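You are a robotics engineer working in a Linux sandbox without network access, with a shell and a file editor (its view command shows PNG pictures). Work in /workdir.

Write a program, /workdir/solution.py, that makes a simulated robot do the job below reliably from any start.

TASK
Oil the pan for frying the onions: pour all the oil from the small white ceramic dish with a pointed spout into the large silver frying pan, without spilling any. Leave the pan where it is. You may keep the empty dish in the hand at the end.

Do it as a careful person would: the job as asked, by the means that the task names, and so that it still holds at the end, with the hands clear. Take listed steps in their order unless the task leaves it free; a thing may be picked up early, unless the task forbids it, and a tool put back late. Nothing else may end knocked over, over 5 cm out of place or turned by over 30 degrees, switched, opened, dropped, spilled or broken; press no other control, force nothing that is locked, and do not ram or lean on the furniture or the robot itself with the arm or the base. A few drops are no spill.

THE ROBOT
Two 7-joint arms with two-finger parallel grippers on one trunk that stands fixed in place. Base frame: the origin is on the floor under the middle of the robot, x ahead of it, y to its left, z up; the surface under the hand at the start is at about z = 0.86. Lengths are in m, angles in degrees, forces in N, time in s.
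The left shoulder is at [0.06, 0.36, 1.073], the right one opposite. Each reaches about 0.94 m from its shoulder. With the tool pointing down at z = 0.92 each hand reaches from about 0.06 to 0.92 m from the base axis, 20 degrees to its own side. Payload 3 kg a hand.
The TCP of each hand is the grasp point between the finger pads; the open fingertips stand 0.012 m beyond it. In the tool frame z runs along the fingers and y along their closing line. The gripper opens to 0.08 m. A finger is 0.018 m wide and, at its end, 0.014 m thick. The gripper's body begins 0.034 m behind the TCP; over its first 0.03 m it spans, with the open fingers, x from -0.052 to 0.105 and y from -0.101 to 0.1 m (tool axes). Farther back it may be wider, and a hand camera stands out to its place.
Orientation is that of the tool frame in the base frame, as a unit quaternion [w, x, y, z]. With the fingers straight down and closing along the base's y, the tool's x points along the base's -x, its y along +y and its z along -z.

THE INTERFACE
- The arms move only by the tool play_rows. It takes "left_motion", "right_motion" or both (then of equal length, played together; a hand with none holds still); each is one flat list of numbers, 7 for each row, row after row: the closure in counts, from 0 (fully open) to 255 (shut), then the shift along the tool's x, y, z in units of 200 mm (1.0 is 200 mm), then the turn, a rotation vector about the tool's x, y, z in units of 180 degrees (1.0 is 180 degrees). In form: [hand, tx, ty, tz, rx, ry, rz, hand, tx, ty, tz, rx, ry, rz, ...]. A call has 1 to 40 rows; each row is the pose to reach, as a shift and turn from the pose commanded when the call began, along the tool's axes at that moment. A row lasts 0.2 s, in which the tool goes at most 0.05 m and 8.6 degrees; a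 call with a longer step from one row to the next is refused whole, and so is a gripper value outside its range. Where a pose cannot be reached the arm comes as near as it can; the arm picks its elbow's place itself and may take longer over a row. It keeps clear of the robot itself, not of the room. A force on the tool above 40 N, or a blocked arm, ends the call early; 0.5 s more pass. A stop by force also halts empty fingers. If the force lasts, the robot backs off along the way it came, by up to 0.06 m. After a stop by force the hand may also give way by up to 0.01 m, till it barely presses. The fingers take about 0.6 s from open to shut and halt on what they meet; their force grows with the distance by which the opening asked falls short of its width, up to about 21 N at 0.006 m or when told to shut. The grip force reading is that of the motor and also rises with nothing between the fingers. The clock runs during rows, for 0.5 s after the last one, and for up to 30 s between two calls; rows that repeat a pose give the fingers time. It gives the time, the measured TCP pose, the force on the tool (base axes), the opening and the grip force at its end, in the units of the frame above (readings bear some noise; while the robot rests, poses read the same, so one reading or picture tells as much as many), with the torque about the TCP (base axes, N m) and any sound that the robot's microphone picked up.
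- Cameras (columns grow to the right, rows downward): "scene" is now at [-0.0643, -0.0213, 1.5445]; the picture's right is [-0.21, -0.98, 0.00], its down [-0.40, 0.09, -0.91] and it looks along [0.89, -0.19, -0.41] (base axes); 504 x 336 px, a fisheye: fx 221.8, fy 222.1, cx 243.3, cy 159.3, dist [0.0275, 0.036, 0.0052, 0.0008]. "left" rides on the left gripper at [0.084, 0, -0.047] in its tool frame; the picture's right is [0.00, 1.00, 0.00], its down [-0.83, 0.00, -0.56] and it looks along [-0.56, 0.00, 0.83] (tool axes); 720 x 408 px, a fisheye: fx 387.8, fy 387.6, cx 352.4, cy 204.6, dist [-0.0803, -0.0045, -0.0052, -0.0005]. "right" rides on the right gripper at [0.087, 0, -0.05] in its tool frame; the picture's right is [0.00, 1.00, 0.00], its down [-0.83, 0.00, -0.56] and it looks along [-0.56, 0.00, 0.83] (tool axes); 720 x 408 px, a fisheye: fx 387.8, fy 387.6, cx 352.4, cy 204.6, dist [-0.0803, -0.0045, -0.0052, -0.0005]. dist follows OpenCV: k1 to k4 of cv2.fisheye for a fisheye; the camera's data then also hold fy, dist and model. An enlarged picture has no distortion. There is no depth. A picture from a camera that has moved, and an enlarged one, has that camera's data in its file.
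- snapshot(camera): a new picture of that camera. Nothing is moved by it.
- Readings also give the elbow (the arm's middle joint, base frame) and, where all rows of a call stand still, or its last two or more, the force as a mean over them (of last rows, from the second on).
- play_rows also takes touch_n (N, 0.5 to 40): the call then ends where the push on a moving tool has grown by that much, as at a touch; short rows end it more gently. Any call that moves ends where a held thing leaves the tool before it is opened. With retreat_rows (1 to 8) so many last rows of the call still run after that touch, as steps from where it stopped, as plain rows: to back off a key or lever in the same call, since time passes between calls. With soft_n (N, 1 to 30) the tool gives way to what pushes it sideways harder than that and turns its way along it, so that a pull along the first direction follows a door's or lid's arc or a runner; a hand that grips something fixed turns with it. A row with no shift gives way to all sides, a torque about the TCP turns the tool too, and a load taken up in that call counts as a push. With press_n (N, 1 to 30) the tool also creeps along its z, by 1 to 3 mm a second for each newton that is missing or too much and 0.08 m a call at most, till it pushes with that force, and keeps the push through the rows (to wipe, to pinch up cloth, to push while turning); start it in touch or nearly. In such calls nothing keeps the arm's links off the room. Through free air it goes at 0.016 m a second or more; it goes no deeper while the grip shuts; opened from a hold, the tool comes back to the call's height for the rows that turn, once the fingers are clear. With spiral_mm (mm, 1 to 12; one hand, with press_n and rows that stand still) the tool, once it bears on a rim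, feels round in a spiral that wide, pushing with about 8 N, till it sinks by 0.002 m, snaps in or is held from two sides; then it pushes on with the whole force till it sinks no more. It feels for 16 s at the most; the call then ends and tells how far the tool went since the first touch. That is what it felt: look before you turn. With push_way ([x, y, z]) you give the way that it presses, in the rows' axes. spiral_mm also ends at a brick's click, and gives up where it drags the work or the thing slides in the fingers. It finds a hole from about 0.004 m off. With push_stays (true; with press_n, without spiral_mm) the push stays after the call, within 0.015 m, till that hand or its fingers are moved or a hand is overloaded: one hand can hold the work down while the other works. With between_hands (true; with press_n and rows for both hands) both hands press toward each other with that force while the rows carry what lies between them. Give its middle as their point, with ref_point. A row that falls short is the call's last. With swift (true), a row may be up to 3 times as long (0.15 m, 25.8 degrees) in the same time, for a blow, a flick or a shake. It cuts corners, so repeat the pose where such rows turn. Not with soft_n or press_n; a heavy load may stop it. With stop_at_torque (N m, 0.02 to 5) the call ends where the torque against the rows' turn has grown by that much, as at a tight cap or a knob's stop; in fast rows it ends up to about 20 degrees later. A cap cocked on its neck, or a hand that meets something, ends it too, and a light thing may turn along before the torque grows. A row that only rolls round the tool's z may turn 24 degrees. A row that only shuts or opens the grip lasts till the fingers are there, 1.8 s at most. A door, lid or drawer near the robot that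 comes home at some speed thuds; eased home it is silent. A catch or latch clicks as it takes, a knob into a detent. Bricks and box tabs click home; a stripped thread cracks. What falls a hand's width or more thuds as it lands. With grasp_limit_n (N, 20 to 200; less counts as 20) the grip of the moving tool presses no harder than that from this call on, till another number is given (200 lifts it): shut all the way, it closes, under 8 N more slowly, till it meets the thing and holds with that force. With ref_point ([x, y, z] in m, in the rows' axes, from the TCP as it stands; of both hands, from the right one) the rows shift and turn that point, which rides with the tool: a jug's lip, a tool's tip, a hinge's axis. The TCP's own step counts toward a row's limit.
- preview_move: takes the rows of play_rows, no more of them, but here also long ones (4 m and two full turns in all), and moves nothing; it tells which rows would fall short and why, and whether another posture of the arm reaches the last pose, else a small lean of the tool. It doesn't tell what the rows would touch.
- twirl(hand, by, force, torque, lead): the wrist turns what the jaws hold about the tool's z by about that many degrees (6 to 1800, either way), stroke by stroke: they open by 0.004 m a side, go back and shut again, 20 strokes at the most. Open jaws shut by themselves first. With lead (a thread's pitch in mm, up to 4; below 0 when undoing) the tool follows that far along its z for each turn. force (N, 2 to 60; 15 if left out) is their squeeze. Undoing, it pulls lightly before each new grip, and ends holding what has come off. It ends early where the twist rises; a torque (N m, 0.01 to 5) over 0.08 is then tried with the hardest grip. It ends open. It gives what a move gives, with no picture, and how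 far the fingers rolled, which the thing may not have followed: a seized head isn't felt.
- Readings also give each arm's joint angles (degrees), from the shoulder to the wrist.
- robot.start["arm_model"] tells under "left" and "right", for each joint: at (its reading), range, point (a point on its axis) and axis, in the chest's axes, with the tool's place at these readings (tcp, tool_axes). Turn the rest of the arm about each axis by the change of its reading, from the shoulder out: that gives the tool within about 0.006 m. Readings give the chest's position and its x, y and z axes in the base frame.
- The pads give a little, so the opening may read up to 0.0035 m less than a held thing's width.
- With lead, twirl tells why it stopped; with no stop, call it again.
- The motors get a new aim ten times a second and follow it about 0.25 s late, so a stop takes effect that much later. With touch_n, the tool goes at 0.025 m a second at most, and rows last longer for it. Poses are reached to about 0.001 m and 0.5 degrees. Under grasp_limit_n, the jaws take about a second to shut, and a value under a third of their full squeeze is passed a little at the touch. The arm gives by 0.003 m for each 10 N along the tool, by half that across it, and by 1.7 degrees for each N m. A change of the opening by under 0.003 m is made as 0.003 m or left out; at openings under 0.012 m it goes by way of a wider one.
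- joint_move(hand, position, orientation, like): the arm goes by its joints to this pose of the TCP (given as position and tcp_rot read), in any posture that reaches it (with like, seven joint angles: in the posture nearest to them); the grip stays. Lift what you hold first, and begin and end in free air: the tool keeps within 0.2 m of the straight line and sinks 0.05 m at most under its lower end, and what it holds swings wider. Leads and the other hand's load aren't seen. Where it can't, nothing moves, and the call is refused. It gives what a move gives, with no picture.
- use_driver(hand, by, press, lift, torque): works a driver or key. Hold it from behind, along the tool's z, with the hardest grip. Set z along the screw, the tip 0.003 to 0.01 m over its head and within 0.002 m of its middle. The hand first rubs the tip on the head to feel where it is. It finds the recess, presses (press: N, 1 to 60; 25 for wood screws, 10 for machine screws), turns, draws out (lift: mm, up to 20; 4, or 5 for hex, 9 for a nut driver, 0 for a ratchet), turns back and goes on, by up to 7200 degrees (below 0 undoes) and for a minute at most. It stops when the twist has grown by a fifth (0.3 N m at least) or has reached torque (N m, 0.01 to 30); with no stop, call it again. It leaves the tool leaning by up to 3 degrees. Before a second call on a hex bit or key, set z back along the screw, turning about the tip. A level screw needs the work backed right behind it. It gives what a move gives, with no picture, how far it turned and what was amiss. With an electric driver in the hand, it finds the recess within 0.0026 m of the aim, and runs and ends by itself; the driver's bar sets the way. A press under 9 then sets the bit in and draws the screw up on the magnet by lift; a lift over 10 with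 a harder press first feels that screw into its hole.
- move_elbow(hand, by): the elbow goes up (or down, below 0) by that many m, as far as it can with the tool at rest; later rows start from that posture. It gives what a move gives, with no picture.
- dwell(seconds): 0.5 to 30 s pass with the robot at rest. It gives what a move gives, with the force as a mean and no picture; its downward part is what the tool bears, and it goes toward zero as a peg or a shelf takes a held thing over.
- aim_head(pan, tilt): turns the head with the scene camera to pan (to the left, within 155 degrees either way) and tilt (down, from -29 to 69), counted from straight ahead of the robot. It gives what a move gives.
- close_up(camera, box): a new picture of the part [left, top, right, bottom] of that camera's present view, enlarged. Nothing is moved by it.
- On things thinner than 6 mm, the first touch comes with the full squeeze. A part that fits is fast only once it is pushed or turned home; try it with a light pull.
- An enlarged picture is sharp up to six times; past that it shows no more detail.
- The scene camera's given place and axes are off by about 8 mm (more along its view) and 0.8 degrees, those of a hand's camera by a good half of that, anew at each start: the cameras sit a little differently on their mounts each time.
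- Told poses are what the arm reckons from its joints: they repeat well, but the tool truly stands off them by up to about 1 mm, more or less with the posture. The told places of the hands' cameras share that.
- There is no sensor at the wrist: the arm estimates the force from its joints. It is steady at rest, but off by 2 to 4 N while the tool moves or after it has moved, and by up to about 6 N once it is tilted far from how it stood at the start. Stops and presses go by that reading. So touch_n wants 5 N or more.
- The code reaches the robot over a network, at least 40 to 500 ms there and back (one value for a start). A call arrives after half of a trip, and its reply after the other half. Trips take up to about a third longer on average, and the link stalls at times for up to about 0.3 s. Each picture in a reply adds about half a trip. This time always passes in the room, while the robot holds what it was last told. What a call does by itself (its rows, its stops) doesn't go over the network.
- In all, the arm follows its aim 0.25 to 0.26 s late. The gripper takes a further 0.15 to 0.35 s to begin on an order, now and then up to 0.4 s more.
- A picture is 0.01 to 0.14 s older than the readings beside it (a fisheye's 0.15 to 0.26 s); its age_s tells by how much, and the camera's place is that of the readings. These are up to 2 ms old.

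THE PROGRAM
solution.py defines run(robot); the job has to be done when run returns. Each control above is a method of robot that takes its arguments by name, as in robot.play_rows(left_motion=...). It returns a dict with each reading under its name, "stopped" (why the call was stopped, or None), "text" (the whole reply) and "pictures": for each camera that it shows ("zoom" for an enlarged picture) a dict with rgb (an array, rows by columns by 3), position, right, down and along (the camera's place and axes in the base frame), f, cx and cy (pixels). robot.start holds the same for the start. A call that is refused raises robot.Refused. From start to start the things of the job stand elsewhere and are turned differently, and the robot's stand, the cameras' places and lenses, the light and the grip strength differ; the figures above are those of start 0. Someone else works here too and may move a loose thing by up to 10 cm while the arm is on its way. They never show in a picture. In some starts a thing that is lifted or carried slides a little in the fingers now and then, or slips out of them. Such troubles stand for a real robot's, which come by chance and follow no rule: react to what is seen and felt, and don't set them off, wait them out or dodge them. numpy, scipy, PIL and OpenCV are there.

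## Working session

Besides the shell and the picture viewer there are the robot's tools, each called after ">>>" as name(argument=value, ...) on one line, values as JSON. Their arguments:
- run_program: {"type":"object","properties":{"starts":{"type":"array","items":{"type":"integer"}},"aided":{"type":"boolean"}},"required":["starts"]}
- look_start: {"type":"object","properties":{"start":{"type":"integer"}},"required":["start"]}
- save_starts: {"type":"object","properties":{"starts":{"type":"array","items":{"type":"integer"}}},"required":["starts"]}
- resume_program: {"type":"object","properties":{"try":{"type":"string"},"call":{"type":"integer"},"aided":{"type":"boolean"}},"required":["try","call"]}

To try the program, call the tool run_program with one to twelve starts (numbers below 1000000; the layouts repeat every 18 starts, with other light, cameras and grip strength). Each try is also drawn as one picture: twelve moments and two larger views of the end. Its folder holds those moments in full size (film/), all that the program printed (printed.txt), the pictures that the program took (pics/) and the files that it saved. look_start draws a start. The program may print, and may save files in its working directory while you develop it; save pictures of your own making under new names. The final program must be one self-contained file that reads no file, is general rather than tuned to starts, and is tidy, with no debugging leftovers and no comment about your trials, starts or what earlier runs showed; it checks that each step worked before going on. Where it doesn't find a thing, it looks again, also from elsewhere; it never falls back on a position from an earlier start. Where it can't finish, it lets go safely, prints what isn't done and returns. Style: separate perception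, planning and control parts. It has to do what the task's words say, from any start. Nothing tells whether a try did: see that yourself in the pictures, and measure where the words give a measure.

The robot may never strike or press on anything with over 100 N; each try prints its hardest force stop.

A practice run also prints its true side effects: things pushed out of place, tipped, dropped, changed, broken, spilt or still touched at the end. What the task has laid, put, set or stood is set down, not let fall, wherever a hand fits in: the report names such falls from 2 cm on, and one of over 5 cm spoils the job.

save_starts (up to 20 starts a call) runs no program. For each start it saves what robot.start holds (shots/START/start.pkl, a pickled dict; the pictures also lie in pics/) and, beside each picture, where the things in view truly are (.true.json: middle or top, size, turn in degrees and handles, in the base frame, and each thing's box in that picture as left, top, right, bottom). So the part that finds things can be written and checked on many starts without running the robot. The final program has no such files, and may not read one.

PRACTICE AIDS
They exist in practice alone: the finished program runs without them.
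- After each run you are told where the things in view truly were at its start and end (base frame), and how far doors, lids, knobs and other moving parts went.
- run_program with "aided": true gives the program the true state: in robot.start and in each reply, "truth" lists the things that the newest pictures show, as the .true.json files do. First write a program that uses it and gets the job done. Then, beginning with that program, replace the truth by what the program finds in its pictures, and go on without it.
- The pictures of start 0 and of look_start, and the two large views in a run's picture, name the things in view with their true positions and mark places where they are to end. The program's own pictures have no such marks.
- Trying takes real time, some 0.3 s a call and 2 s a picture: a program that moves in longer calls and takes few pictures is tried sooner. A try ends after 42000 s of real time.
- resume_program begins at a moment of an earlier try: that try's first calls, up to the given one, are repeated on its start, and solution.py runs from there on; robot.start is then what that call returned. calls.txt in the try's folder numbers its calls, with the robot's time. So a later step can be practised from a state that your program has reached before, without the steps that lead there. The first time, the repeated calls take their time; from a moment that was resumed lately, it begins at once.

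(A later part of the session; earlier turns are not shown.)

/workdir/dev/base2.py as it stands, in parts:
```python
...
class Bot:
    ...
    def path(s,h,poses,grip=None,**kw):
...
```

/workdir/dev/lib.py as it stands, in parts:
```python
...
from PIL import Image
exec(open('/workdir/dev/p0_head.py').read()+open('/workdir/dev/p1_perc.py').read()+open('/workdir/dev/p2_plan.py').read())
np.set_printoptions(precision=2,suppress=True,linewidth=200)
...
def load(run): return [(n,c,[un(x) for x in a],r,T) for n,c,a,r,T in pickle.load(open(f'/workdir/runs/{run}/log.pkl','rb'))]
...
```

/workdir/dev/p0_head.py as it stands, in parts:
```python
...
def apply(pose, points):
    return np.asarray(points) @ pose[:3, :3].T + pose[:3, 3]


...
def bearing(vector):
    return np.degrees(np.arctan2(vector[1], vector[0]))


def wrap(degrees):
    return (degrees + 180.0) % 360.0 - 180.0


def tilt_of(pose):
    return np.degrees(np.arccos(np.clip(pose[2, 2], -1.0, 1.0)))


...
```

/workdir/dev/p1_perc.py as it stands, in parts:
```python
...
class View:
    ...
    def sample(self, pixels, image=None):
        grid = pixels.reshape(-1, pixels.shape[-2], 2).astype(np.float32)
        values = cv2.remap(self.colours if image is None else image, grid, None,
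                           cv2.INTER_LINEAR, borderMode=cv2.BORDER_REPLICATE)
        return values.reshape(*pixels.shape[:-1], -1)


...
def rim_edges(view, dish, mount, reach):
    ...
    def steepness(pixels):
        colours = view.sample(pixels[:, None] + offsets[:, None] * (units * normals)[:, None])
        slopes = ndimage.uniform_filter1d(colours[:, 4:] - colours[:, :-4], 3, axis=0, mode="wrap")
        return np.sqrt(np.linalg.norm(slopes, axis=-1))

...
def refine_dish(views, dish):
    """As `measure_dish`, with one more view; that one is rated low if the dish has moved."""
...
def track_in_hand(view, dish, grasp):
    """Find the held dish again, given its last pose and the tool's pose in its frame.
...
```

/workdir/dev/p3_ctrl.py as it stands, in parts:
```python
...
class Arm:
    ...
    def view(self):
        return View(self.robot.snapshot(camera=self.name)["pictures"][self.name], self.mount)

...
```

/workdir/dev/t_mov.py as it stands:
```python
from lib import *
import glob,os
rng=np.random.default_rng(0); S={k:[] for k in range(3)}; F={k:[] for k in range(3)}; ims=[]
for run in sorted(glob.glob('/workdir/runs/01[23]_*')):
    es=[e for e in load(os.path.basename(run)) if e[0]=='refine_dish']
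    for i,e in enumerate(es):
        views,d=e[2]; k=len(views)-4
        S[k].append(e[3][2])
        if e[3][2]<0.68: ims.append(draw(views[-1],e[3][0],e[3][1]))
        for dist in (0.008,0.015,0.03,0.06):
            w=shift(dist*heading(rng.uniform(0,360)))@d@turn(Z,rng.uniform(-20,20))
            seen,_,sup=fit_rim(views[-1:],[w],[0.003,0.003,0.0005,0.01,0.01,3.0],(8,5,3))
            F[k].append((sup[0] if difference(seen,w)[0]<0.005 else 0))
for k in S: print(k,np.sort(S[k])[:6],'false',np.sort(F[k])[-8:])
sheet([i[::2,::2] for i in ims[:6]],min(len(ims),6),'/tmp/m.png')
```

View /tmp/m.png

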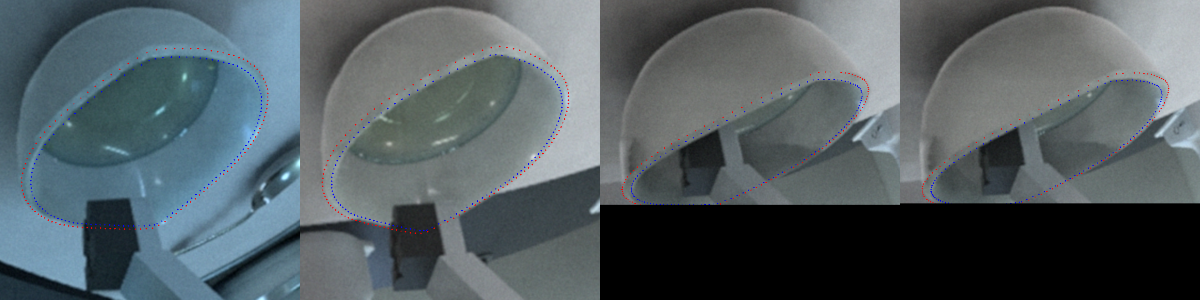

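```bash
cd /workdir/dev && python3 - <<'E'
s=open('p1_perc.py').read()
s=s.replace('''        colours = view.sample(pixels[:, None] + offsets[:, None] * (units * normals)[:, None])
''','''        across = pixels[:, None] + offsets[:, None] * (units * normals)[:, None]
        along = (np.roll(pixels, -1, axis=0) - np.roll(pixels, 1, axis=0))[:, None] / 2
        colours = np.mean([view.sample(across + part * along)
                           for part in np.linspace(-0.4, 0.4, 5)], axis=0)
''')
open('p1_perc.py','w').write(s)
s=open('t_mov.py').read()
s=s.replace("S[k].append(e[3][2])","S[k].append(refine_dish(views,d)[2])").replace("(0.008,0.015,0.03,0.06)","(0.012,0.02,0.03,0.06)")
open('t_mov.py','w').write(s)
E
python3 t_mov.py; cat > t_trk2.py <<'E'
from lib import *
import glob,os
R=[]
for run in sorted(glob.glob('/workdir/runs/'+sys.argv[1])):
    for i,e in enumerate([e for e in load(os.path.basename(run)) if e[0]=='track_in_hand']):
        t=e[4].get('oil dish'); r,s=track_in_hand(*e[2])
        err=np.linalg.norm(apply(r,[0.005,0,-0.02])-t['centre'])*1e3; yaw=wrap(bearing(r[:,0])-t['yaw']) if t['tilt']<30 else 0
        R.append((s,err,abs(yaw),abs(tilt_of(r)-t['tilt'])))
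        if s<0.6 or err>4 or abs(yaw)>7: print(os.path.basename(run),i,np.array(R[-1]))
print(len(R)); print(np.percentile(R,[0,10,50,90,100],axis=0))
E
python3 t_trk2.py '01[23]_*'
```

```text
0 [0.81 0.82 0.82 0.85 0.87 0.87] false [0.33 0.34 0.34 0.35 0.35 0.36 0.39 0.41]
1 [0.66 0.68 0.72 0.75 0.77 0.78] false [0.33 0.34 0.35 0.39 0.41 0.42 0.43 0.44]
2 [0.5  0.62 0.74 0.75 0.79 0.8 ] false [0.33 0.34 0.35 0.36 0.36 0.38 0.4  0.44]
012_start10 0 [ 0.74  2.54 11.43  0.62]
012_start4 2 [0.83 3.1  7.81 0.32]
012_start5 0 [ 0.74  3.88 11.64  1.32]
012_start5 1 [0.8  1.36 7.29 1.11]
012_start5 4 [0.88 1.72 7.23 1.1 ]
012_start6 0 [0.54 2.63 5.01 0.02]
012_start9 0 [0.88 3.68 9.13 1.23]
012_start9 2 [0.96 2.48 7.66 1.46]
012_start9 4 [0.96 1.99 7.43 1.04]
013_start10 1 [0.77 2.52 9.79 0.8 ]
013_start10 2 [0.84 1.22 9.96 0.16]
64
[[ 0.54  0.43  0.    0.  ]
 [ 0.73  0.96  0.    0.06]
 [ 0.85  1.72  1.3   0.55]
 [ 0.96  2.76  7.59  1.1 ]
 [ 1.    3.88 11.64  1.78]]
```

```bash
cd /workdir && wc -l dev/p*.py && cat build.sh && cat dev/p0_head.py && cat dev/p1_perc.py
```

```text
  111 dev/p0_head.py
  306 dev/p1_perc.py
  349 dev/p2_plan.py
  370 dev/p3_ctrl.py
 1136 total
#!/bin/sh
cd /workdir
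cat dev/p0_head.py dev/p1_perc.py dev/p2_plan.py dev/p3_ctrl.py > solution.py
[ "$1" = dbg ] && cat dev/dbg.py >> solution.py
python3 -m py_compile solution.py
"""Pour the oil from the small spouted dish into the frying pan.

The left hand pinches the dish by its side wall, carries it level to the pan and tips it
over its spout, low above the pan's bottom. The right hand and the head only watch.
Lengths are in m and angles in degrees; poses are 4 x 4 matrices in the base frame.
"""
from dataclasses import dataclass, field
from itertools import product

import cv2
import numpy as np
from scipy import ndimage
from scipy.spatial.transform import Rotation

# ----------------------------------------------------------------------------------------
# Shapes and geometry
# ----------------------------------------------------------------------------------------

X, Y, Z = np.eye(3)
WORKTOP_Z = 0.86
HOOD_Z = 1.52  # the underside of the hood over the hob

# The dish's frame lies in the middle of its rim, with x toward the spout.
DISH_HEIGHT = 0.040
DISH_WALL = 0.0025
DISH_WALL_LEAN = 11.0
DISH_RIM = np.array([  # angle from the spout, outer radius
    (0, 0.0536), (10, 0.0482), (15, 0.0458), (20, 0.0440), (25, 0.0424), (30, 0.0413),
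    (40, 0.0401), (90, 0.0398), (150, 0.0398), (160, 0.0406), (170, 0.0418), (180, 0.0435)])
DISH_SIDE = np.array([  # depth under the rim, outer radius
    (0.0, 0.040), (0.010, 0.038), (0.021, 0.0355), (0.029, 0.033), (0.035, 0.027),
    (0.040, 0.020)])
SPOUT = np.array([DISH_RIM[0, 1], 0.0, 0.0])

PAN_RADIUS = 0.146
PAN_RIM_Z = WORKTOP_Z + 0.061
PAN_FLOOR_RADIUS = 0.10
PAN_FLOOR_Z = WORKTOP_Z + 0.004
HANDLE_END = 0.35
HANDLE_WIDTH = 0.03
HANDLE_TOP_Z = WORKTOP_Z + 0.091

BOWL_RADII = np.arange(0.056, 0.105, 0.004)
BOWL_RIM_Z = WORKTOP_Z + 0.075


def shift(vector):
    pose = np.eye(4)
    pose[:3, 3] = vector
    return pose


def turn(axis, degrees):
    pose = np.eye(4)
    pose[:3, :3] = cv2.Rodrigues(np.radians(degrees) * np.asarray(axis, float))[0]
    return pose


def nudge(change):
    """The pose for a shift and a rotation vector (in degrees), six numbers in all."""
    return shift(change[:3]) @ turn(change[3:], 1.0)


def rotation_vector(pose):
    return Rotation.from_matrix(pose[:3, :3]).as_rotvec(degrees=True)


def difference(first, second):
    """The distance and the angle between two poses."""
    step = np.linalg.inv(first) @ second
    return np.linalg.norm(step[:3, 3]), np.linalg.norm(rotation_vector(step))


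def apply(pose, points):
    return np.asarray(points) @ pose[:3, :3].T + pose[:3, 3]


def heading(degrees):
    angle = np.radians(degrees)
    return np.stack([np.cos(angle), np.sin(angle), np.zeros_like(angle)], axis=-1)


def bearing(vector):
    return np.degrees(np.arctan2(vector[1], vector[0]))


def wrap(degrees):
    return (degrees + 180.0) % 360.0 - 180.0


def tilt_of(pose):
    return np.degrees(np.arccos(np.clip(pose[2, 2], -1.0, 1.0)))


def rim_points(angles):
    radii = np.interp(np.abs(wrap(np.asarray(angles, float))), *DISH_RIM.T)
    return radii[..., None] * heading(angles)


@dataclass
class Pan:
    middle: np.ndarray
    handle_bearing: float


@dataclass
class Bowl:
    middle: np.ndarray
    radius: float


# ----------------------------------------------------------------------------------------
# Perception
# ----------------------------------------------------------------------------------------

# Log RGB to brightness, green against red, and yellow against blue.
OPPONENT = np.array([[1 / 3, 1 / 3, 1 / 3], [-2.0, 2.0, 0.0], [0.75, 0.75, -1.5]], np.float32)
OIL_COLOUR = np.array([-0.5, 0.0, 1.0])  # darker and yellower than the glaze
MOUNT_SPREAD = np.array([0.004, 0.004, 0.008, 0.5, 0.5, 0.5])


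class View:
    """A picture with its camera; `mount` corrects how the camera sits, in its own axes."""

    def __init__(self, picture, mount=None):
        self.picture = picture
        self.mount = np.zeros(6) if mount is None else mount
        self.pose = shift(picture["position"])
        self.pose[:3, :3] = np.array([picture[axis] for axis in ("right", "down", "along")]).T
        rgb = np.asarray(picture["rgb"], np.float32)
        self.colours = np.log(cv2.GaussianBlur(rgb, (0, 0), 0.8) + 12.0) @ OPPONENT.T

    def project(self, points, mount=None):
        camera = self.pose @ nudge(self.mount if mount is None else mount)
        x, y, z = np.moveaxis((points - camera[:3, 3]) @ camera[:3, :3], -1, 0)
        picture = self.picture
        radius = np.maximum(np.hypot(x, y), 1e-9)
        angle = np.minimum(np.arctan2(radius, z), 1.5)
        if picture.get("model") == "fisheye":
            spread = angle * np.polyval([*picture["dist"][::-1], 1.0], angle ** 2)
        else:
            spread = np.tan(angle)
        scale = spread / radius
        return np.stack([picture["cx"] + picture["f"] * x * scale,
                         picture["cy"] + picture.get("fy", picture["f"]) * y * scale], axis=-1)

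    def contains(self, pixels):
        rows, columns = self.colours.shape[:2]
        return np.all((pixels > 2) & (pixels < [columns - 3, rows - 3]), axis=-1)

    def sample(self, pixels, image=None):
        grid = pixels.reshape(-1, pixels.shape[-2], 2).astype(np.float32)
        values = cv2.remap(self.colours if image is None else image, grid, None,
                           cv2.INTER_LINEAR, borderMode=cv2.BORDER_REPLICATE)
        return values.reshape(*pixels.shape[:-1], -1)


def edge_directions(colours):
    """Edges as complex numbers: twice the gradient's angle, with a length from 0 to 1."""
    along_rows, along_columns = np.gradient(colours, axis=(0, 1))
    tensor = ((along_columns + 1j * along_rows) ** 2).sum(axis=-1)
    strength = np.abs(tensor)
    grain = np.median(strength[strength > 0]) if strength.any() else 1.0
    return (tensor / (strength + 8.0 * grain + 2e-5)).astype(np.complex64)


def normals_of(outline):
    """Unit normals of a closed plane outline, pointing out of an anticlockwise one."""
    tangents = np.roll(outline, -1, axis=-2) - np.roll(outline, 1, axis=-2)
    normals = np.stack([tangents[..., 1], -tangents[..., 0]], axis=-1)
    return normals / np.maximum(np.linalg.norm(normals, axis=-1, keepdims=True), 1e-12)


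class EdgeMap:
    """The edges of a view as they would lie on a level plane, seen from straight above."""

    def __init__(self, view, middle, half_size, step):
        self.step = step
        self.corner = np.asarray(middle, float) - [half_size, half_size, 0.0]
        ticks = np.arange(0.0, 2 * half_size, step)
        grid = self.corner + ticks[None, :, None] * X + ticks[:, None, None] * Y
        pixels = view.project(grid)
        pixels_per_cell = np.median(np.linalg.norm(np.diff(pixels, axis=1), axis=-1))
        softened = cv2.GaussianBlur(view.colours, (0, 0), max(0.4 * pixels_per_cell, 0.3))
        seen = view.contains(pixels)
        colours = cv2.GaussianBlur(view.sample(pixels, softened), (0, 0), 0.7) * seen[..., None]
        self.edges = edge_directions(colours) * ndimage.binary_erosion(seen, iterations=2)

    def match(self, outline, normals=None):
        """For each cell, how well edges follow the outline placed there, from -1 to 1."""
        normals = normals_of(outline[:, :2]) if normals is None else normals
        cells = np.rint(outline[:, :2] / self.step).astype(int)
        reach = np.abs(cells).max()
        kernel = np.zeros((2 * reach + 1, 2 * reach + 1), np.complex64)
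        np.add.at(kernel, (cells[:, 1] + reach, cells[:, 0] + reach),
                  (normals[:, 0] + 1j * normals[:, 1]) ** 2 / len(outline))
        return sum(cv2.filter2D(np.ascontiguousarray(part(self.edges)), -1,
                                np.ascontiguousarray(part(kernel)), borderType=cv2.BORDER_CONSTANT)
                   for part in (np.real, np.imag))

    def peaks(self, score, least, apart):
        """The (cell, place) of each local best of a score, the best first."""
        tops = score == ndimage.maximum_filter(score, size=2 * int(apart / self.step) + 1)
        cells = sorted(map(tuple, np.argwhere(tops & (score >= least))), key=lambda c: -score[c])
        return [(cell, self.corner + self.step * np.array([cell[1], cell[0], 0.0]))
                for cell in cells]


def circle(radius, count=120):
    return radius * heading(np.linspace(0.0, 360.0, count, endpoint=False))


RIM_ANGLES = np.arange(1.5, 360.0, 3.0)
RIM_OUTER = rim_points(RIM_ANGLES)
RIM_NORMALS = np.c_[normals_of(RIM_OUTER[:, :2]), np.zeros(len(RIM_OUTER))]
RIM_INNER = RIM_OUTER - DISH_WALL * RIM_NORMALS
WALL_NORMALS = RIM_NORMALS - np.tan(np.radians(DISH_WALL_LEAN)) * Z
RIM_UNIT = 0.0004  # the rim is sought in steps of this length, or of a pixel if that is more


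def spot_dishes(view, near, reach, least, scales=(1.0,)):
    """Rough poses of rims with a spout, level with a place and near it, the likeliest first."""
    edge_map = EdgeMap(view, near, reach + 0.06, 0.002)
    yaws = np.arange(0.0, 360.0, 6.0)
    outline = (RIM_OUTER + RIM_INNER) / 2
    scores = np.array([np.max([edge_map.match(apply(turn(Z, yaw), scale * outline))
                               for scale in scales], axis=0) for yaw in yaws])
    clutter = cv2.blur(np.abs(edge_map.edges), (70, 70))
    dishes = []
    for cell, place in edge_map.peaks(scores.max(axis=0) - 0.5 * clutter, least, 0.03):
        by_yaw = scores[:, cell[0], cell[1]]
        if by_yaw.max() - np.median(by_yaw) > 0.05:
            dishes.append(shift(place) @ turn(Z, yaws[by_yaw.argmax()]))
    return dishes


def rim_edges(view, dish, mount, reach):
    """Where the rim is seen within `reach` of where it should be.

    Gives, for each rim point, the pixel, the normal and a weight from 0 to 1. Of the rim's two
    edges, the one that hides what lies behind it counts most; the other is a faint crease.
    """
    outer = view.project(apply(dish, RIM_OUTER), mount)
    inner = view.project(apply(dish, RIM_INNER), mount)
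    sights = apply(np.linalg.inv(dish), view.pose[:3, 3]) - RIM_OUTER
    distances = np.linalg.norm(sights, axis=1)
    outside_seen = np.clip(0.5 + 4.0 * (sights * WALL_NORMALS).sum(axis=1) / distances, 0.0, 1.0)
    units = np.maximum(RIM_UNIT * view.picture["f"] / distances, 1.0)[:, None]
    normals = normals_of(outer)
    offsets = np.arange(-reach - 1.0, reach + 1.01, 0.5)

    def steepness(pixels):
        across = pixels[:, None] + offsets[:, None] * (units * normals)[:, None]
        along = (np.roll(pixels, -1, axis=0) - np.roll(pixels, 1, axis=0))[:, None] / 2
        colours = np.mean([view.sample(across + part * along)
                           for part in np.linspace(-0.4, 0.4, 5)], axis=0)
        slopes = ndimage.uniform_filter1d(colours[:, 4:] - colours[:, :-4], 3, axis=0, mode="wrap")
        return np.sqrt(np.linalg.norm(slopes, axis=-1))

    inner_share = (0.25 + 0.5 * outside_seen)[:, None]
    response = (1.0 - inner_share) * steepness(outer) + inner_share * steepness(inner)
    found = offsets[2:-2][response.argmax(axis=1)]
    contrast = response.max(axis=1) / (response.min(axis=1) + 0.012)
    weights = np.clip(contrast - 1.0, 0.0, 1.0) * view.contains(outer)
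    return outer + found[:, None] * units * normals, normals / units, weights


def fit_rim(views, guesses, dish_spread, reaches, mount_spread=np.zeros(6), pivot=np.eye(4),
            used=True):
    """Fit the dish's pose, and the mount of the one camera that took the views, to its rim.

    Each view has its own first guess. The spreads say how far pose and mount may be off, the
    pose in the axes of `pivot`, a frame on the dish.
    Gives the pose, the mount and, for each view, the share of the rim that lies on an edge.
    """
    dish, mount = guesses[-1], views[-1].mount
    spread = np.r_[dish_spread, mount_spread]

    def unpack(state):
        change = state * spread
        return dish @ pivot @ nudge(change[:6]) @ np.linalg.inv(pivot), mount + change[6:]

    def misses(state, edges):
        pose, camera = unpack(state)
        rim = apply(pose, RIM_OUTER)
        return np.concatenate([((view.project(rim, camera) - pixels) * normals).sum(axis=1)
                               for view, (pixels, normals, _) in zip(views, edges)])

    state = np.zeros(12)
    edges = [rim_edges(view, guess, mount, reaches[0]) for view, guess in zip(views, guesses)]
    for reach, next_reach in zip(reaches, (*reaches[1:], 6.0)):
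        trust = np.concatenate([weights * used for _, _, weights in edges])
        for tolerance in (2 * reach, reach / 2, reach / 4, reach / 6):
            miss = misses(state, edges)
            slopes = np.array([misses(state + 1e-3 * unit, edges) - miss for unit in np.eye(12)])
            slopes /= 1e-3
            weighted = slopes * 0.1 * trust / (1.0 + (miss / max(tolerance, 0.7)) ** 2)
            state -= np.linalg.solve(weighted @ slopes.T + np.eye(12), weighted @ miss + state)
        edges = [rim_edges(view, *unpack(state), next_reach) for view in views]
    on_edge = (np.abs(misses(state, edges)) < 1.6).reshape(len(views), -1)
    support = [(hits * weights * used).sum() / max((weights * used).sum(), 30.0)
               for hits, (_, _, weights) in zip(on_edge, edges)]
    return (*unpack(state), support)


def measure_dish(views, guesses):
    """The standing dish's pose and the camera's mount, from views that face different ways.

    Also gives how well the rim is seen in the views after the first, distant one.
    """
    rim_z = guesses[-1][2, 3]
    spread = [0.01, 0.01, 0.01, 0.01, 0.01, 6.0]
    guesses = [fit_rim([view], [guess], spread, (6, 4))[0] for view, guess in zip(views, guesses)]
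    guesses[-1][2, 3] = rim_z
    spread[2:5] = 0.001, 1.0, 1.0
    dish, mount, support = fit_rim(views, guesses, spread, (6, 4, 3), MOUNT_SPREAD)
    return dish, mount, min(support[1:])


def refine_dish(views, dish):
    """As `measure_dish`, with one more view; that one is rated low if the dish has moved."""
    spread = [0.003, 0.003, 0.0005, 0.01, 0.01, 3.0]
    seen, mount, support = fit_rim(views[-1:], [dish], spread, (8, 5, 3))
    if difference(seen, dish)[0] > 0.005:
        return dish, mount, 0.0
    dish, mount, support = fit_rim(views, [dish] * len(views), spread, (8, 5, 3), MOUNT_SPREAD / 2)
    return dish, mount, support[-1]


def track_in_hand(view, dish, grasp):
    """Find the held dish again, given its last pose and the tool's pose in its frame.

    Its wall stays between the pads, where it can slide, sink, swing and twist a little.
    Gives its pose and the share of its rim that was seen there.
    """
    used = np.abs(wrap(RIM_ANGLES - bearing(grasp[:3, 3]))) > 25.0
    edges = edge_directions(cv2.GaussianBlur(view.colours, (0, 0), 2.0))
    edges = np.dstack([edges.real, edges.imag])
    tool_in_dish = np.linalg.inv(grasp)
    sinks = np.array([shift(sink * Z) for sink in np.arange(-0.003, 0.0151, 0.0015)])
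    swings = np.array([turn(Y, swing) for swing in np.arange(-20.0, 20.1, 2.0)])
    twists = np.array([turn(Z, twist) for twist in np.arange(-8.0, 8.1, 4.0)])
    slides = np.array([turn(Z, slide) for slide in np.arange(-10.0, 10.1, 5.0)])
    guesses = (dish @ grasp @ sinks[:, None, None, None] @ swings[:, None, None] @ twists[:, None]
               @ tool_in_dish @ slides).reshape(-1, 4, 4)
    scores = 0.0
    for outline in (RIM_OUTER[::2], RIM_INNER[::2]):
        pixels = view.project(outline @ guesses[:, :3, :3].mT + guesses[:, None, :3, 3])
        normals = normals_of(pixels) @ [1.0, 1.0j]
        agreement = np.real(view.sample(pixels, edges) @ [1.0, 1.0j] * normals.conj() ** 2)
        scores = scores + (agreement * view.contains(pixels) * used[::2]).sum(axis=1)
    spread = [0.002, 0.0004, 0.002, 1.0, 3.0, 3.0]
    fits = [fit_rim([view], [guess], spread, (6, 4, 3), pivot=grasp, used=used)
            for guess in (dish, guesses[scores.argmax()])]
    pose, _, support = max(fits, key=lambda fit: fit[2][0])
    return pose, support[0]


def oil_edge(view, dish):
    """How plainly the edge of a level pool of oil shows on the dish's wall, at any depth."""
    depths = np.arange(0.016, 0.0321, 0.0005)[:, None]
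    ways = heading(RIM_ANGLES)
    slopes = ways @ dish[2, :3] / dish[2, 2]

    def on_wall(levels, inset):
        radii = DISH_SIDE[1, 1]
        for _ in range(3):
            radii = np.interp(levels + radii * slopes, *DISH_SIDE.T) - DISH_WALL - inset
        return radii[..., None] * ways - (levels + radii * slopes)[..., None] * Z

    wall, oil = on_wall(depths - 0.002, 0.0), on_wall(depths, 0.003)
    camera = apply(np.linalg.inv(dish), (view.pose @ nudge(view.mount))[:3, 3])
    at_rim = oil + (camera - oil) * oil[..., 2:] / (oil[..., 2:] - camera[2])
    wall, oil = view.project(apply(dish, wall)), view.project(apply(dish, oil))
    seen = view.contains(wall) & (np.linalg.norm(at_rim, axis=-1) < 0.9 * DISH_SIDE[0, 1])
    steps = (view.sample(oil) - view.sample(wall)) @ OIL_COLOUR
    return max((np.median(step[where]) for step, where in zip(steps, seen) if where.sum() > 10),
               default=0.0)


def spot_pan(view, near, reach):
    """The middle of the pan's rim within reach of a place, or None."""
    edge_map = EdgeMap(view, [*near[:2], PAN_RIM_Z], reach + PAN_RADIUS, 0.004)
    score = np.max([edge_map.match(circle(PAN_RADIUS + extra))
                    for extra in (-0.004, 0.0, 0.004)], axis=0)
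    peaks = edge_map.peaks(score, 0.4, PAN_RADIUS)
    return peaks[0][1] if peaks else None


def handle_bearing(views, pan_middle):
    """The way that the pan's handle points: that of two long edges a handle's width apart."""
    bearings = np.arange(0.0, 360.0, 1.0)
    lengths = np.linspace(PAN_RADIUS + 0.02, HANDLE_END - 0.02, 30)
    score = np.zeros(len(bearings))
    for view in views:
        edge_map = EdgeMap(view, [*pan_middle[:2], HANDLE_TOP_Z - 0.015], HANDLE_END + 0.03, 0.003)
        across = np.arange(-0.033, 0.0331, 0.003)
        ahead, aside = heading(bearings), heading(bearings + 90.0)
        points = (pan_middle + lengths[:, None, None, None] * ahead
                  + across[:, None, None] * aside)
        cells = np.rint((points - edge_map.corner) / edge_map.step).astype(int)
        sides = np.real(edge_map.edges[cells[..., 1], cells[..., 0]]
                        * np.exp(-2j * np.radians(bearings + 90.0))).mean(axis=0)
        apart = round(HANDLE_WIDTH / 0.003)
        sides = ndimage.maximum_filter1d(sides, 3, axis=0)
        score += np.minimum(sides[apart:], sides[:-apart]).max(axis=0)
    return bearings[ndimage.uniform_filter1d(score, 5, mode="wrap").argmax()]


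def spot_bowls(view, near, reach):
    """Other bowls on the worktop, which the hand has to keep clear of."""
    edge_map = EdgeMap(view, [*near[:2], BOWL_RIM_Z], reach + BOWL_RADII[-1], 0.003)
    scores = np.array([edge_map.match(circle(radius)) for radius in BOWL_RADII])
    return [Bowl(place, BOWL_RADII[scores[:, cell[0], cell[1]].argmax()])
            for cell, place in edge_map.peaks(scores.max(axis=0), 0.42, BOWL_RADII[0])]
```

```bash
cd /workdir && cat dev/p2_plan.py
```

```text
# ----------------------------------------------------------------------------------------
# Planning
# ----------------------------------------------------------------------------------------

TOOL_DOWN = turn(Y, 180.0)
CAMERA_IN_TOOL = np.array([0.084, 0.0, -0.047])
CAMERA_SLANT = 34.2

GRASP_DEPTH = 0.006      # of the TCP under the rim: the inner finger stays out of the oil
GRASP_ANGLES = (90.0, 105.0, 75.0, 120.0, 60.0, 135.0)  # round the rim, from the spout
# Leans away from the spout, which keep the wrist higher during the pour, and leans with the
# wall. An upright hand needs less room, but tips the dish a little as it lifts it.
GRASP_LEANS = ((10.0, DISH_WALL_LEAN), (10.0, 0.0), (0.0, 0.0))
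HOVER = 0.09
LAST_LOOK = 0.032
CLEAR_Z = WORKTOP_Z + 0.12

CARRY_GAP = 0.035        # under the dish's foot, which takes it over cutlery
SAFETY_GAP = 0.018
LINK_RADIUS = 0.06
HOOD_REACH = 0.25        # from the pan's middle
TURN_ON_THE_WAY = 60.0
POUR_BEARINGS = (-100.0, -85.0, -115.0, -70.0, -130.0, -150.0)  # from the line shoulder to pan
POUR_OFFSETS = (0.0, 0.025, 0.05)                               # toward the shoulder
POUR_FALL = 0.035        # a longer fall makes the oil splash
READY_TILT = 15.0
POUR_TILT = 100.0
POUR_STEP = 6.0          # a slower tilt breaks the stream into drops

DISH_POINTS = np.vstack(
    [rim_points(np.arange(0.0, 360.0, 20.0))]
    + [circle(radius, 12) - depth * Z for depth, radius in DISH_SIDE[2:]])
HAND_POINTS = np.vstack(
    [[(x, y, z) for x in (-0.025, 0.025) for y in (-0.101, -0.07, 0.07, 0.101)
      for z in (-0.034, -0.07, -0.12)]]
    + [[(x, y, z) for x in (-0.052, 0.06, 0.105) for y in (-0.03, 0.03) for z in (-0.034, -0.075)]]
    + [circle(0.055, 12) - back * Z for back in (0.10, 0.13, 0.16, 0.20, 0.26)])


@dataclass
class Scene:
    pan: Pan
    bowls: list = field(default_factory=list)

    def height(self, points):
        """The top of what stands under each point, with flanks that allow for error."""
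        offset = points[..., :2] - self.pan.middle[:2]
        top = np.interp(
            self.from_pan(points),
            [PAN_FLOOR_RADIUS - 0.005, PAN_RADIUS - 0.015, PAN_RADIUS + 0.015, PAN_RADIUS + 0.04],
            [PAN_FLOOR_Z, PAN_RIM_Z, PAN_RIM_Z, WORKTOP_Z])
        way = heading(self.pan.handle_bearing)[:2]
        along = np.clip(offset @ way, PAN_RADIUS, HANDLE_END)
        aside = np.linalg.norm(offset - along[..., None] * way, axis=-1)
        ridge = np.interp(along, [PAN_RADIUS, HANDLE_END - 0.1], [PAN_RIM_Z, HANDLE_TOP_Z])
        top = np.maximum(top, ridge - 3.0 * np.maximum(aside - HANDLE_WIDTH, 0.0))
        for bowl in self.bowls:
            outside = np.linalg.norm(points[..., :2] - bowl.middle[:2], axis=-1) - bowl.radius
            top = np.maximum(top, WORKTOP_Z + bowl.radius - 6.0 * np.maximum(outside - 0.008, 0.0))
        return top

    def gap(self, points):
        return (points[..., 2] - self.height(points)).min()

    def from_pan(self, points):
        return np.linalg.norm(points[..., :2] - self.pan.middle[:2], axis=-1)

    def standing(self, place, yaw):
        """The pose of the dish when it stands at a place, on the worktop or in the pan."""
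        floor = PAN_FLOOR_Z if self.from_pan(place) < PAN_RADIUS else WORKTOP_Z
        return shift([*place[:2], floor + DISH_HEIGHT]) @ turn(Z, yaw)


class Kinematics:
    """One arm. Like the robot, it follows a path with the least motion of its joints."""

    def __init__(self, start, hand):
        model = start["arm_model"][hand]
        chest = shift(start["chest position"])
        chest[:3, :3] = np.array(start["chest axes"]).T
        self.home = np.array(model["at"])
        self.low, self.high = np.array(model["range"]).T
        self.points = apply(chest, model["point"])
        self.axes = np.array(model["axis"]) @ chest[:3, :3].T
        tool = shift(model["tcp"])
        tool[:3, :3] = np.array(model["tool_axes"]).T
        self.tool = chest @ tool
        self.shoulder = self.points[0]
        self.side = np.sign(self.shoulder[1])  # bearings are given for the left arm, and mirrored

    def chain(self, joints):
        """The tool's pose, and a point and the axis of each joint."""
        moved, points, axes = np.eye(4), [], []
        for point, axis, angle in zip(self.points, self.axes, joints - self.home):
            points.append(moved[:3, :3] @ point + moved[:3, 3])
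            axes.append(moved[:3, :3] @ axis)
            link = turn(axis, angle)
            link[:3, 3] = point - link[:3, :3] @ point
            moved = moved @ link
        return moved @ self.tool, np.array(points), np.array(axes)

    def solve(self, joints, target):
        """The nearby joint angles that reach the target, and their chain; None if none do."""
        for _ in range(8):
            tool, points, axes = self.chain(joints)
            twist = cv2.Rodrigues(target[:3, :3] @ tool[:3, :3].T)[0].ravel()
            error = np.r_[target[:3, 3] - tool[:3, 3], 0.2 * twist]
            if np.linalg.norm(error) < 0.001:
                return joints, points, axes
            slopes = np.vstack([np.cross(axes, tool[:3, 3] - points).T, 0.2 * axes.T])
            step = slopes.T @ np.linalg.solve(slopes @ slopes.T + 1e-4 * np.eye(6), error)
            joints = np.clip(joints + np.clip(np.degrees(step), -20.0, 20.0), self.low, self.high)
        return None

    def follow(self, joints, path, scene):
        """The last joint angles and a cost of following the tool path; None if it fails."""
        track, middles = [np.array(joints, float)], []
        for target in path:
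            solved = self.solve(track[-1], target)
            if solved is None:
                return None
            angles, points, axes = solved
            track.append(angles)
            links = [points[5] + side * axes[5] for side in (-0.07, 0.0, 0.07)]
            links += [points[3], (points[3] + points[5]) / 2]
            middles += links
        track, middles = np.array(track), np.array(middles)
        spare = np.minimum(track[1:] - self.low, self.high - track[1:]).min()
        spare = min(spare, track[1:, 3].min() - 35.0)  # a straight elbow counts as a limit
        under_hood = middles[scene.from_pan(middles) < HOOD_REACH]
        gap = min([scene.gap(middles), *(HOOD_Z - under_hood[:, 2])]) - LINK_RADIUS
        if spare < 1.0 or gap < 0.005:
            return None
        fastest = np.abs(np.diff(track, axis=0)).max()
        cost = (max(20.0 - spare, 0.0) / 10.0) ** 2 + max(fastest - 12.0, 0.0) / 4.0
        return track[-1], cost + max(0.03 - gap, 0.0) / 0.02 + 0.02 * len(path)


def eased(rows):
    """Fractions from 0 to 1 that start and end gently; no step is over 1 / rows."""
    count = max(int(np.ceil(rows)), 1) + 3
    speeds = np.minimum(np.minimum(np.arange(1, count + 1), np.arange(count, 0, -1)), 4)
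    return np.cumsum(speeds) / speeds.sum()


def yaw_between(start, end):
    return wrap(bearing(end[:3, 0]) - bearing(start[:3, 0]))


def glide(start, end, yaw=None, step=0.04, step_turn=7.5):
    """Poses along a straight line, turning by `yaw` about the vertical on the way."""
    yaw = yaw_between(start, end) if yaw is None else yaw
    lean = rotation_vector(start.T @ turn(Z, -yaw) @ end)
    travel = end[:3, 3] - start[:3, 3]
    rows = max(np.linalg.norm(travel) / step, np.hypot(yaw, np.linalg.norm(lean)) / step_turn)
    path = []
    for part in eased(rows):
        pose = turn(Z, part * yaw) @ start @ turn(lean, part)
        pose[:3, 3] = start[:3, 3] + part * travel
        path.append(pose)
    return path


def short_steps(start, path):
    """The path with poses put in wherever a step is longer than one row may be."""
    poses = []
    for before, after in zip([start] + path, path):
        step = np.linalg.inv(before) @ after
        change = np.r_[step[:3, 3], rotation_vector(step)]
        count = int(max(np.linalg.norm(change[:3]) / 0.047, np.linalg.norm(change[3:]) / 8.3)) + 1
        poses += [before @ nudge(change * part / count) for part in range(1, count + 1)]
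    return poses


def both_ways(yaw):
    """The short and the long way round to the same bearing."""
    return wrap(yaw), wrap(yaw) - np.copysign(360.0, wrap(yaw))


def easiest(arm, joints, paths, scene, grasp=np.eye(4)):
    """Of several paths, the one that the arm follows best, or None if it follows none."""
    results = [(arm.follow(joints, [pose @ grasp for pose in path], scene), path) for path in paths]
    costs = [(followed[1], path) for followed, path in results if followed]
    return min(costs, key=lambda entry: entry[0])[1] if costs else None


def looking_at(target, way, slant, distance):
    """The tool pose whose camera faces the target along a bearing, slanted from the vertical."""
    tool = turn(Z, way) @ turn(Y, CAMERA_SLANT - slant) @ TOOL_DOWN
    sight = np.sin(np.radians(slant)) * heading(way) - np.cos(np.radians(slant)) * Z
    return shift(target - distance * sight - tool[:3, :3] @ CAMERA_IN_TOOL) @ tool


def plan_view(arm, joints, tool, target, viewpoints, scene):
    """A tool path to the first of the viewpoints onto a target that the arm reaches, or None."""
    outward = bearing(target - arm.shoulder)
    for way, slant, distance in viewpoints:
        goal = looking_at(target, outward + arm.side * way, slant, distance)
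        paths = [glide(tool, goal, yaw) for yaw in both_ways(yaw_between(tool, goal))]
        path = easiest(arm, joints, paths, scene)
        if path:
            return path
    return None


def wall_grasp(side, angle, lean, wall_lean):
    """The tool's pose in the dish's frame for a pinch this many degrees from the spout."""
    radius = np.linalg.norm(rim_points(angle)) - DISH_WALL / 2
    radius -= GRASP_DEPTH * np.tan(np.radians(DISH_WALL_LEAN))
    return (turn(Z, side * (angle - 90.0)) @ shift([0.0, side * radius, -GRASP_DEPTH])
            @ turn(X, -side * wall_lean) @ turn(Y, -lean) @ TOOL_DOWN)


def rise_needed(dish, grasp, scene):
    """By how much a pose of the held dish must rise for dish and hand to clear everything."""
    return SAFETY_GAP - scene.gap(apply(dish, np.vstack([DISH_POINTS, apply(grasp, HAND_POINTS)])))


def raised(dishes, grasp, scene, least, climb):
    """The poses, each lifted just clear, with no more than `climb` from one to the next."""
    rises = np.array([max(rise_needed(dish, grasp, scene), least) for dish in dishes])
    rows_apart = np.abs(np.subtract.outer(*[np.arange(len(dishes))] * 2))
    rises = (rises - climb * rows_apart).max(axis=1)
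    return [shift(rise * Z) @ dish for rise, dish in zip(rises, dishes)]


def carry_path(dish, place, yaw, grasp, scene):
    """Poses of the level dish, low over things, to above a place while it turns by `yaw`."""
    start = scene.standing(dish[:3, 3], bearing(dish[:3, 0]))
    end = scene.standing(place, bearing(dish[:3, 0]) + yaw)
    way = [start] + glide(start, end, yaw, step=0.028, step_turn=7.0)
    return raised(way, grasp, scene, CARRY_GAP, 0.015)


def tilted(spot, yaw, tilt):
    """The dish with its spout at pouring height over a spot, tipped toward a bearing."""
    return (shift([*spot[:2], PAN_FLOOR_Z + POUR_FALL]) @ turn(Z, yaw) @ turn(Y, tilt)
            @ shift(-SPOUT))


def sweep_path(dish, spot, grasp, scene):
    """Poses of the dish: one steady sweep over its spout, till it is past upright."""
    yaw = bearing(dish[:3, 1]) - 90.0
    tilts = np.linspace(READY_TILT, POUR_TILT, round((POUR_TILT - READY_TILT) / POUR_STEP) + 1)
    return raised([tilted(spot, yaw, tilt) for tilt in tilts], grasp, scene, 0.0, 0.015)


def lowering_path(dish, spot, grasp, scene):
    """Poses of the dish: to where the sweep begins, low in the pan but with the oil still in."""
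    ready = sweep_path(dish, spot, grasp, scene)[0]
    way = glide(dish, ready, yaw=0.0, step=0.025, step_turn=POUR_STEP)
    return raised(way[:-1], grasp, scene, 0.0, 0.025) + [ready]


def righting_path(dish, grasp, scene):
    """Poses of the dish: up and level again, with its spout still over the same spot."""
    level = (shift([*apply(dish, SPOUT)[:2], PAN_RIM_Z + DISH_HEIGHT + 0.04])
             @ turn(Z, bearing(dish[:3, 1]) - 90.0) @ shift(-SPOUT))
    return raised(glide(dish, level, yaw=0.0), grasp, scene, 0.0, 0.015)


def plan_return(arm, joints, dish, home, grasp, scene):
    """Poses that carry the dish back to above where it stood, or None."""
    paths = [carry_path(dish, home[:3, 3], yaw, grasp, scene)
             for yaw in both_ways(yaw_between(dish, home))]
    return easiest(arm, joints, paths, scene, grasp)


def roomiest_place(dish, grasp, scene):
    """The place in the pan where the hand has most room to stand the dish."""
    hand = apply(dish @ grasp, HAND_POINTS) - dish[:3, 3]
    return max(scene.pan.middle + circle(0.05, 24),
               key=lambda place: scene.gap(scene.standing(place, 0.0)[:3, 3] + hand))


@dataclass
class Transport:
    """The dish's way to the pan: a turn where it is, then the carry, then the pour."""
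    cost: float
    turning: list
    carrying: list
    spot: np.ndarray


def pour_spots(arm, scene):
    to_pan = bearing(scene.pan.middle - arm.shoulder)
    return [(offset / 0.025, scene.pan.middle - offset * heading(to_pan))
            for offset in POUR_OFFSETS]


def plan_transport(arm, joints, dish, grasp, scene):
    """The best way to the pan that the arm can follow to the end of the pour, or None."""
    to_pan = bearing(scene.pan.middle - arm.shoulder)
    arm_swing = to_pan - bearing(dish[:3, 3] - arm.shoulder)
    roll_sense = np.sign(arm.chain(joints)[2][-1, 2])
    best = None
    for spot_cost, spot in pour_spots(arm, scene):
        for rank, pour_bearing in enumerate(to_pan + arm.side * np.array(POUR_BEARINGS)):
            sweep = sweep_path(turn(Z, pour_bearing), spot, grasp, scene)
            fall = np.mean([apply(pose, SPOUT)[2] for pose in sweep[3:-2]]) - PAN_FLOOR_Z
            cost = spot_cost + 0.1 * rank + (fall - POUR_FALL) / 0.008
            if best and best.cost < cost + 1.5:
                continue
            yaw = min(both_ways(pour_bearing - bearing(dish[:3, 0])), key=lambda way: abs(
                joints[-1] + roll_sense * (way - arm_swing) - (arm.low[-1] + arm.high[-1]) / 2))
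            place = spot - SPOUT[0] * heading(pour_bearing)
            for first in {0.0, yaw - np.clip(yaw, -TURN_ON_THE_WAY, TURN_ON_THE_WAY)}:
                turning = carry_path(dish, dish[:3, 3], first, grasp, scene) if first else []
                carrying = carry_path(dish @ turn(Z, first), place, yaw - first, grasp, scene)
                way = turning + carrying + lowering_path(carrying[-1], spot, grasp, scene) + sweep
                followed = arm.follow(joints, [pose @ grasp for pose in way], scene)
                if followed:
                    total = cost + followed[1] + 0.03 * len(carrying)
                    if not best or total < best.cost:
                        best = Transport(total, turning, carrying, spot)
    return best


@dataclass
class Pinch:
    """A way to take the dish: the tool's pose in its frame on closing, and once it hangs."""
    cost: float
    closing: np.ndarray
    holding: np.ndarray
    approach: list


def plan_pinch(arm, joints, tool, dish, scene):
    """The best pinch that leads on to a whole pour, or None."""
    candidates = []
    for (lean_rank, leans), (angle_rank, angle), side in product(
            enumerate(GRASP_LEANS), enumerate(GRASP_ANGLES), (-1, 1)):
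        closing = wall_grasp(side, angle, *leans)
        gap = scene.gap(apply(dish @ closing, HAND_POINTS))
        if gap > 0.005:
            cost = 2.5 * lean_rank + 0.4 * angle_rank + max(0.03 - gap, 0.0) / 0.015
            candidates.append((cost, closing, wall_grasp(side, angle, leans[0], DISH_WALL_LEAN)))
    best = None
    for cost, closing, holding in sorted(candidates, key=lambda candidate: candidate[0]):
        if best and best.cost < cost + 2.5:
            break
        hover = dish @ closing @ shift(-HOVER * Z)
        for yaw in both_ways(yaw_between(tool, hover)):
            approach = glide(tool, hover, yaw)
            reached = arm.follow(joints, approach + glide(hover, dish @ closing), scene)
            transport = reached and plan_transport(arm, reached[0], dish, holding, scene)
            if transport and (not best or cost + reached[1] + transport.cost < best.cost):
                best = Pinch(cost + reached[1] + transport.cost, closing, holding, approach)
    return best
```

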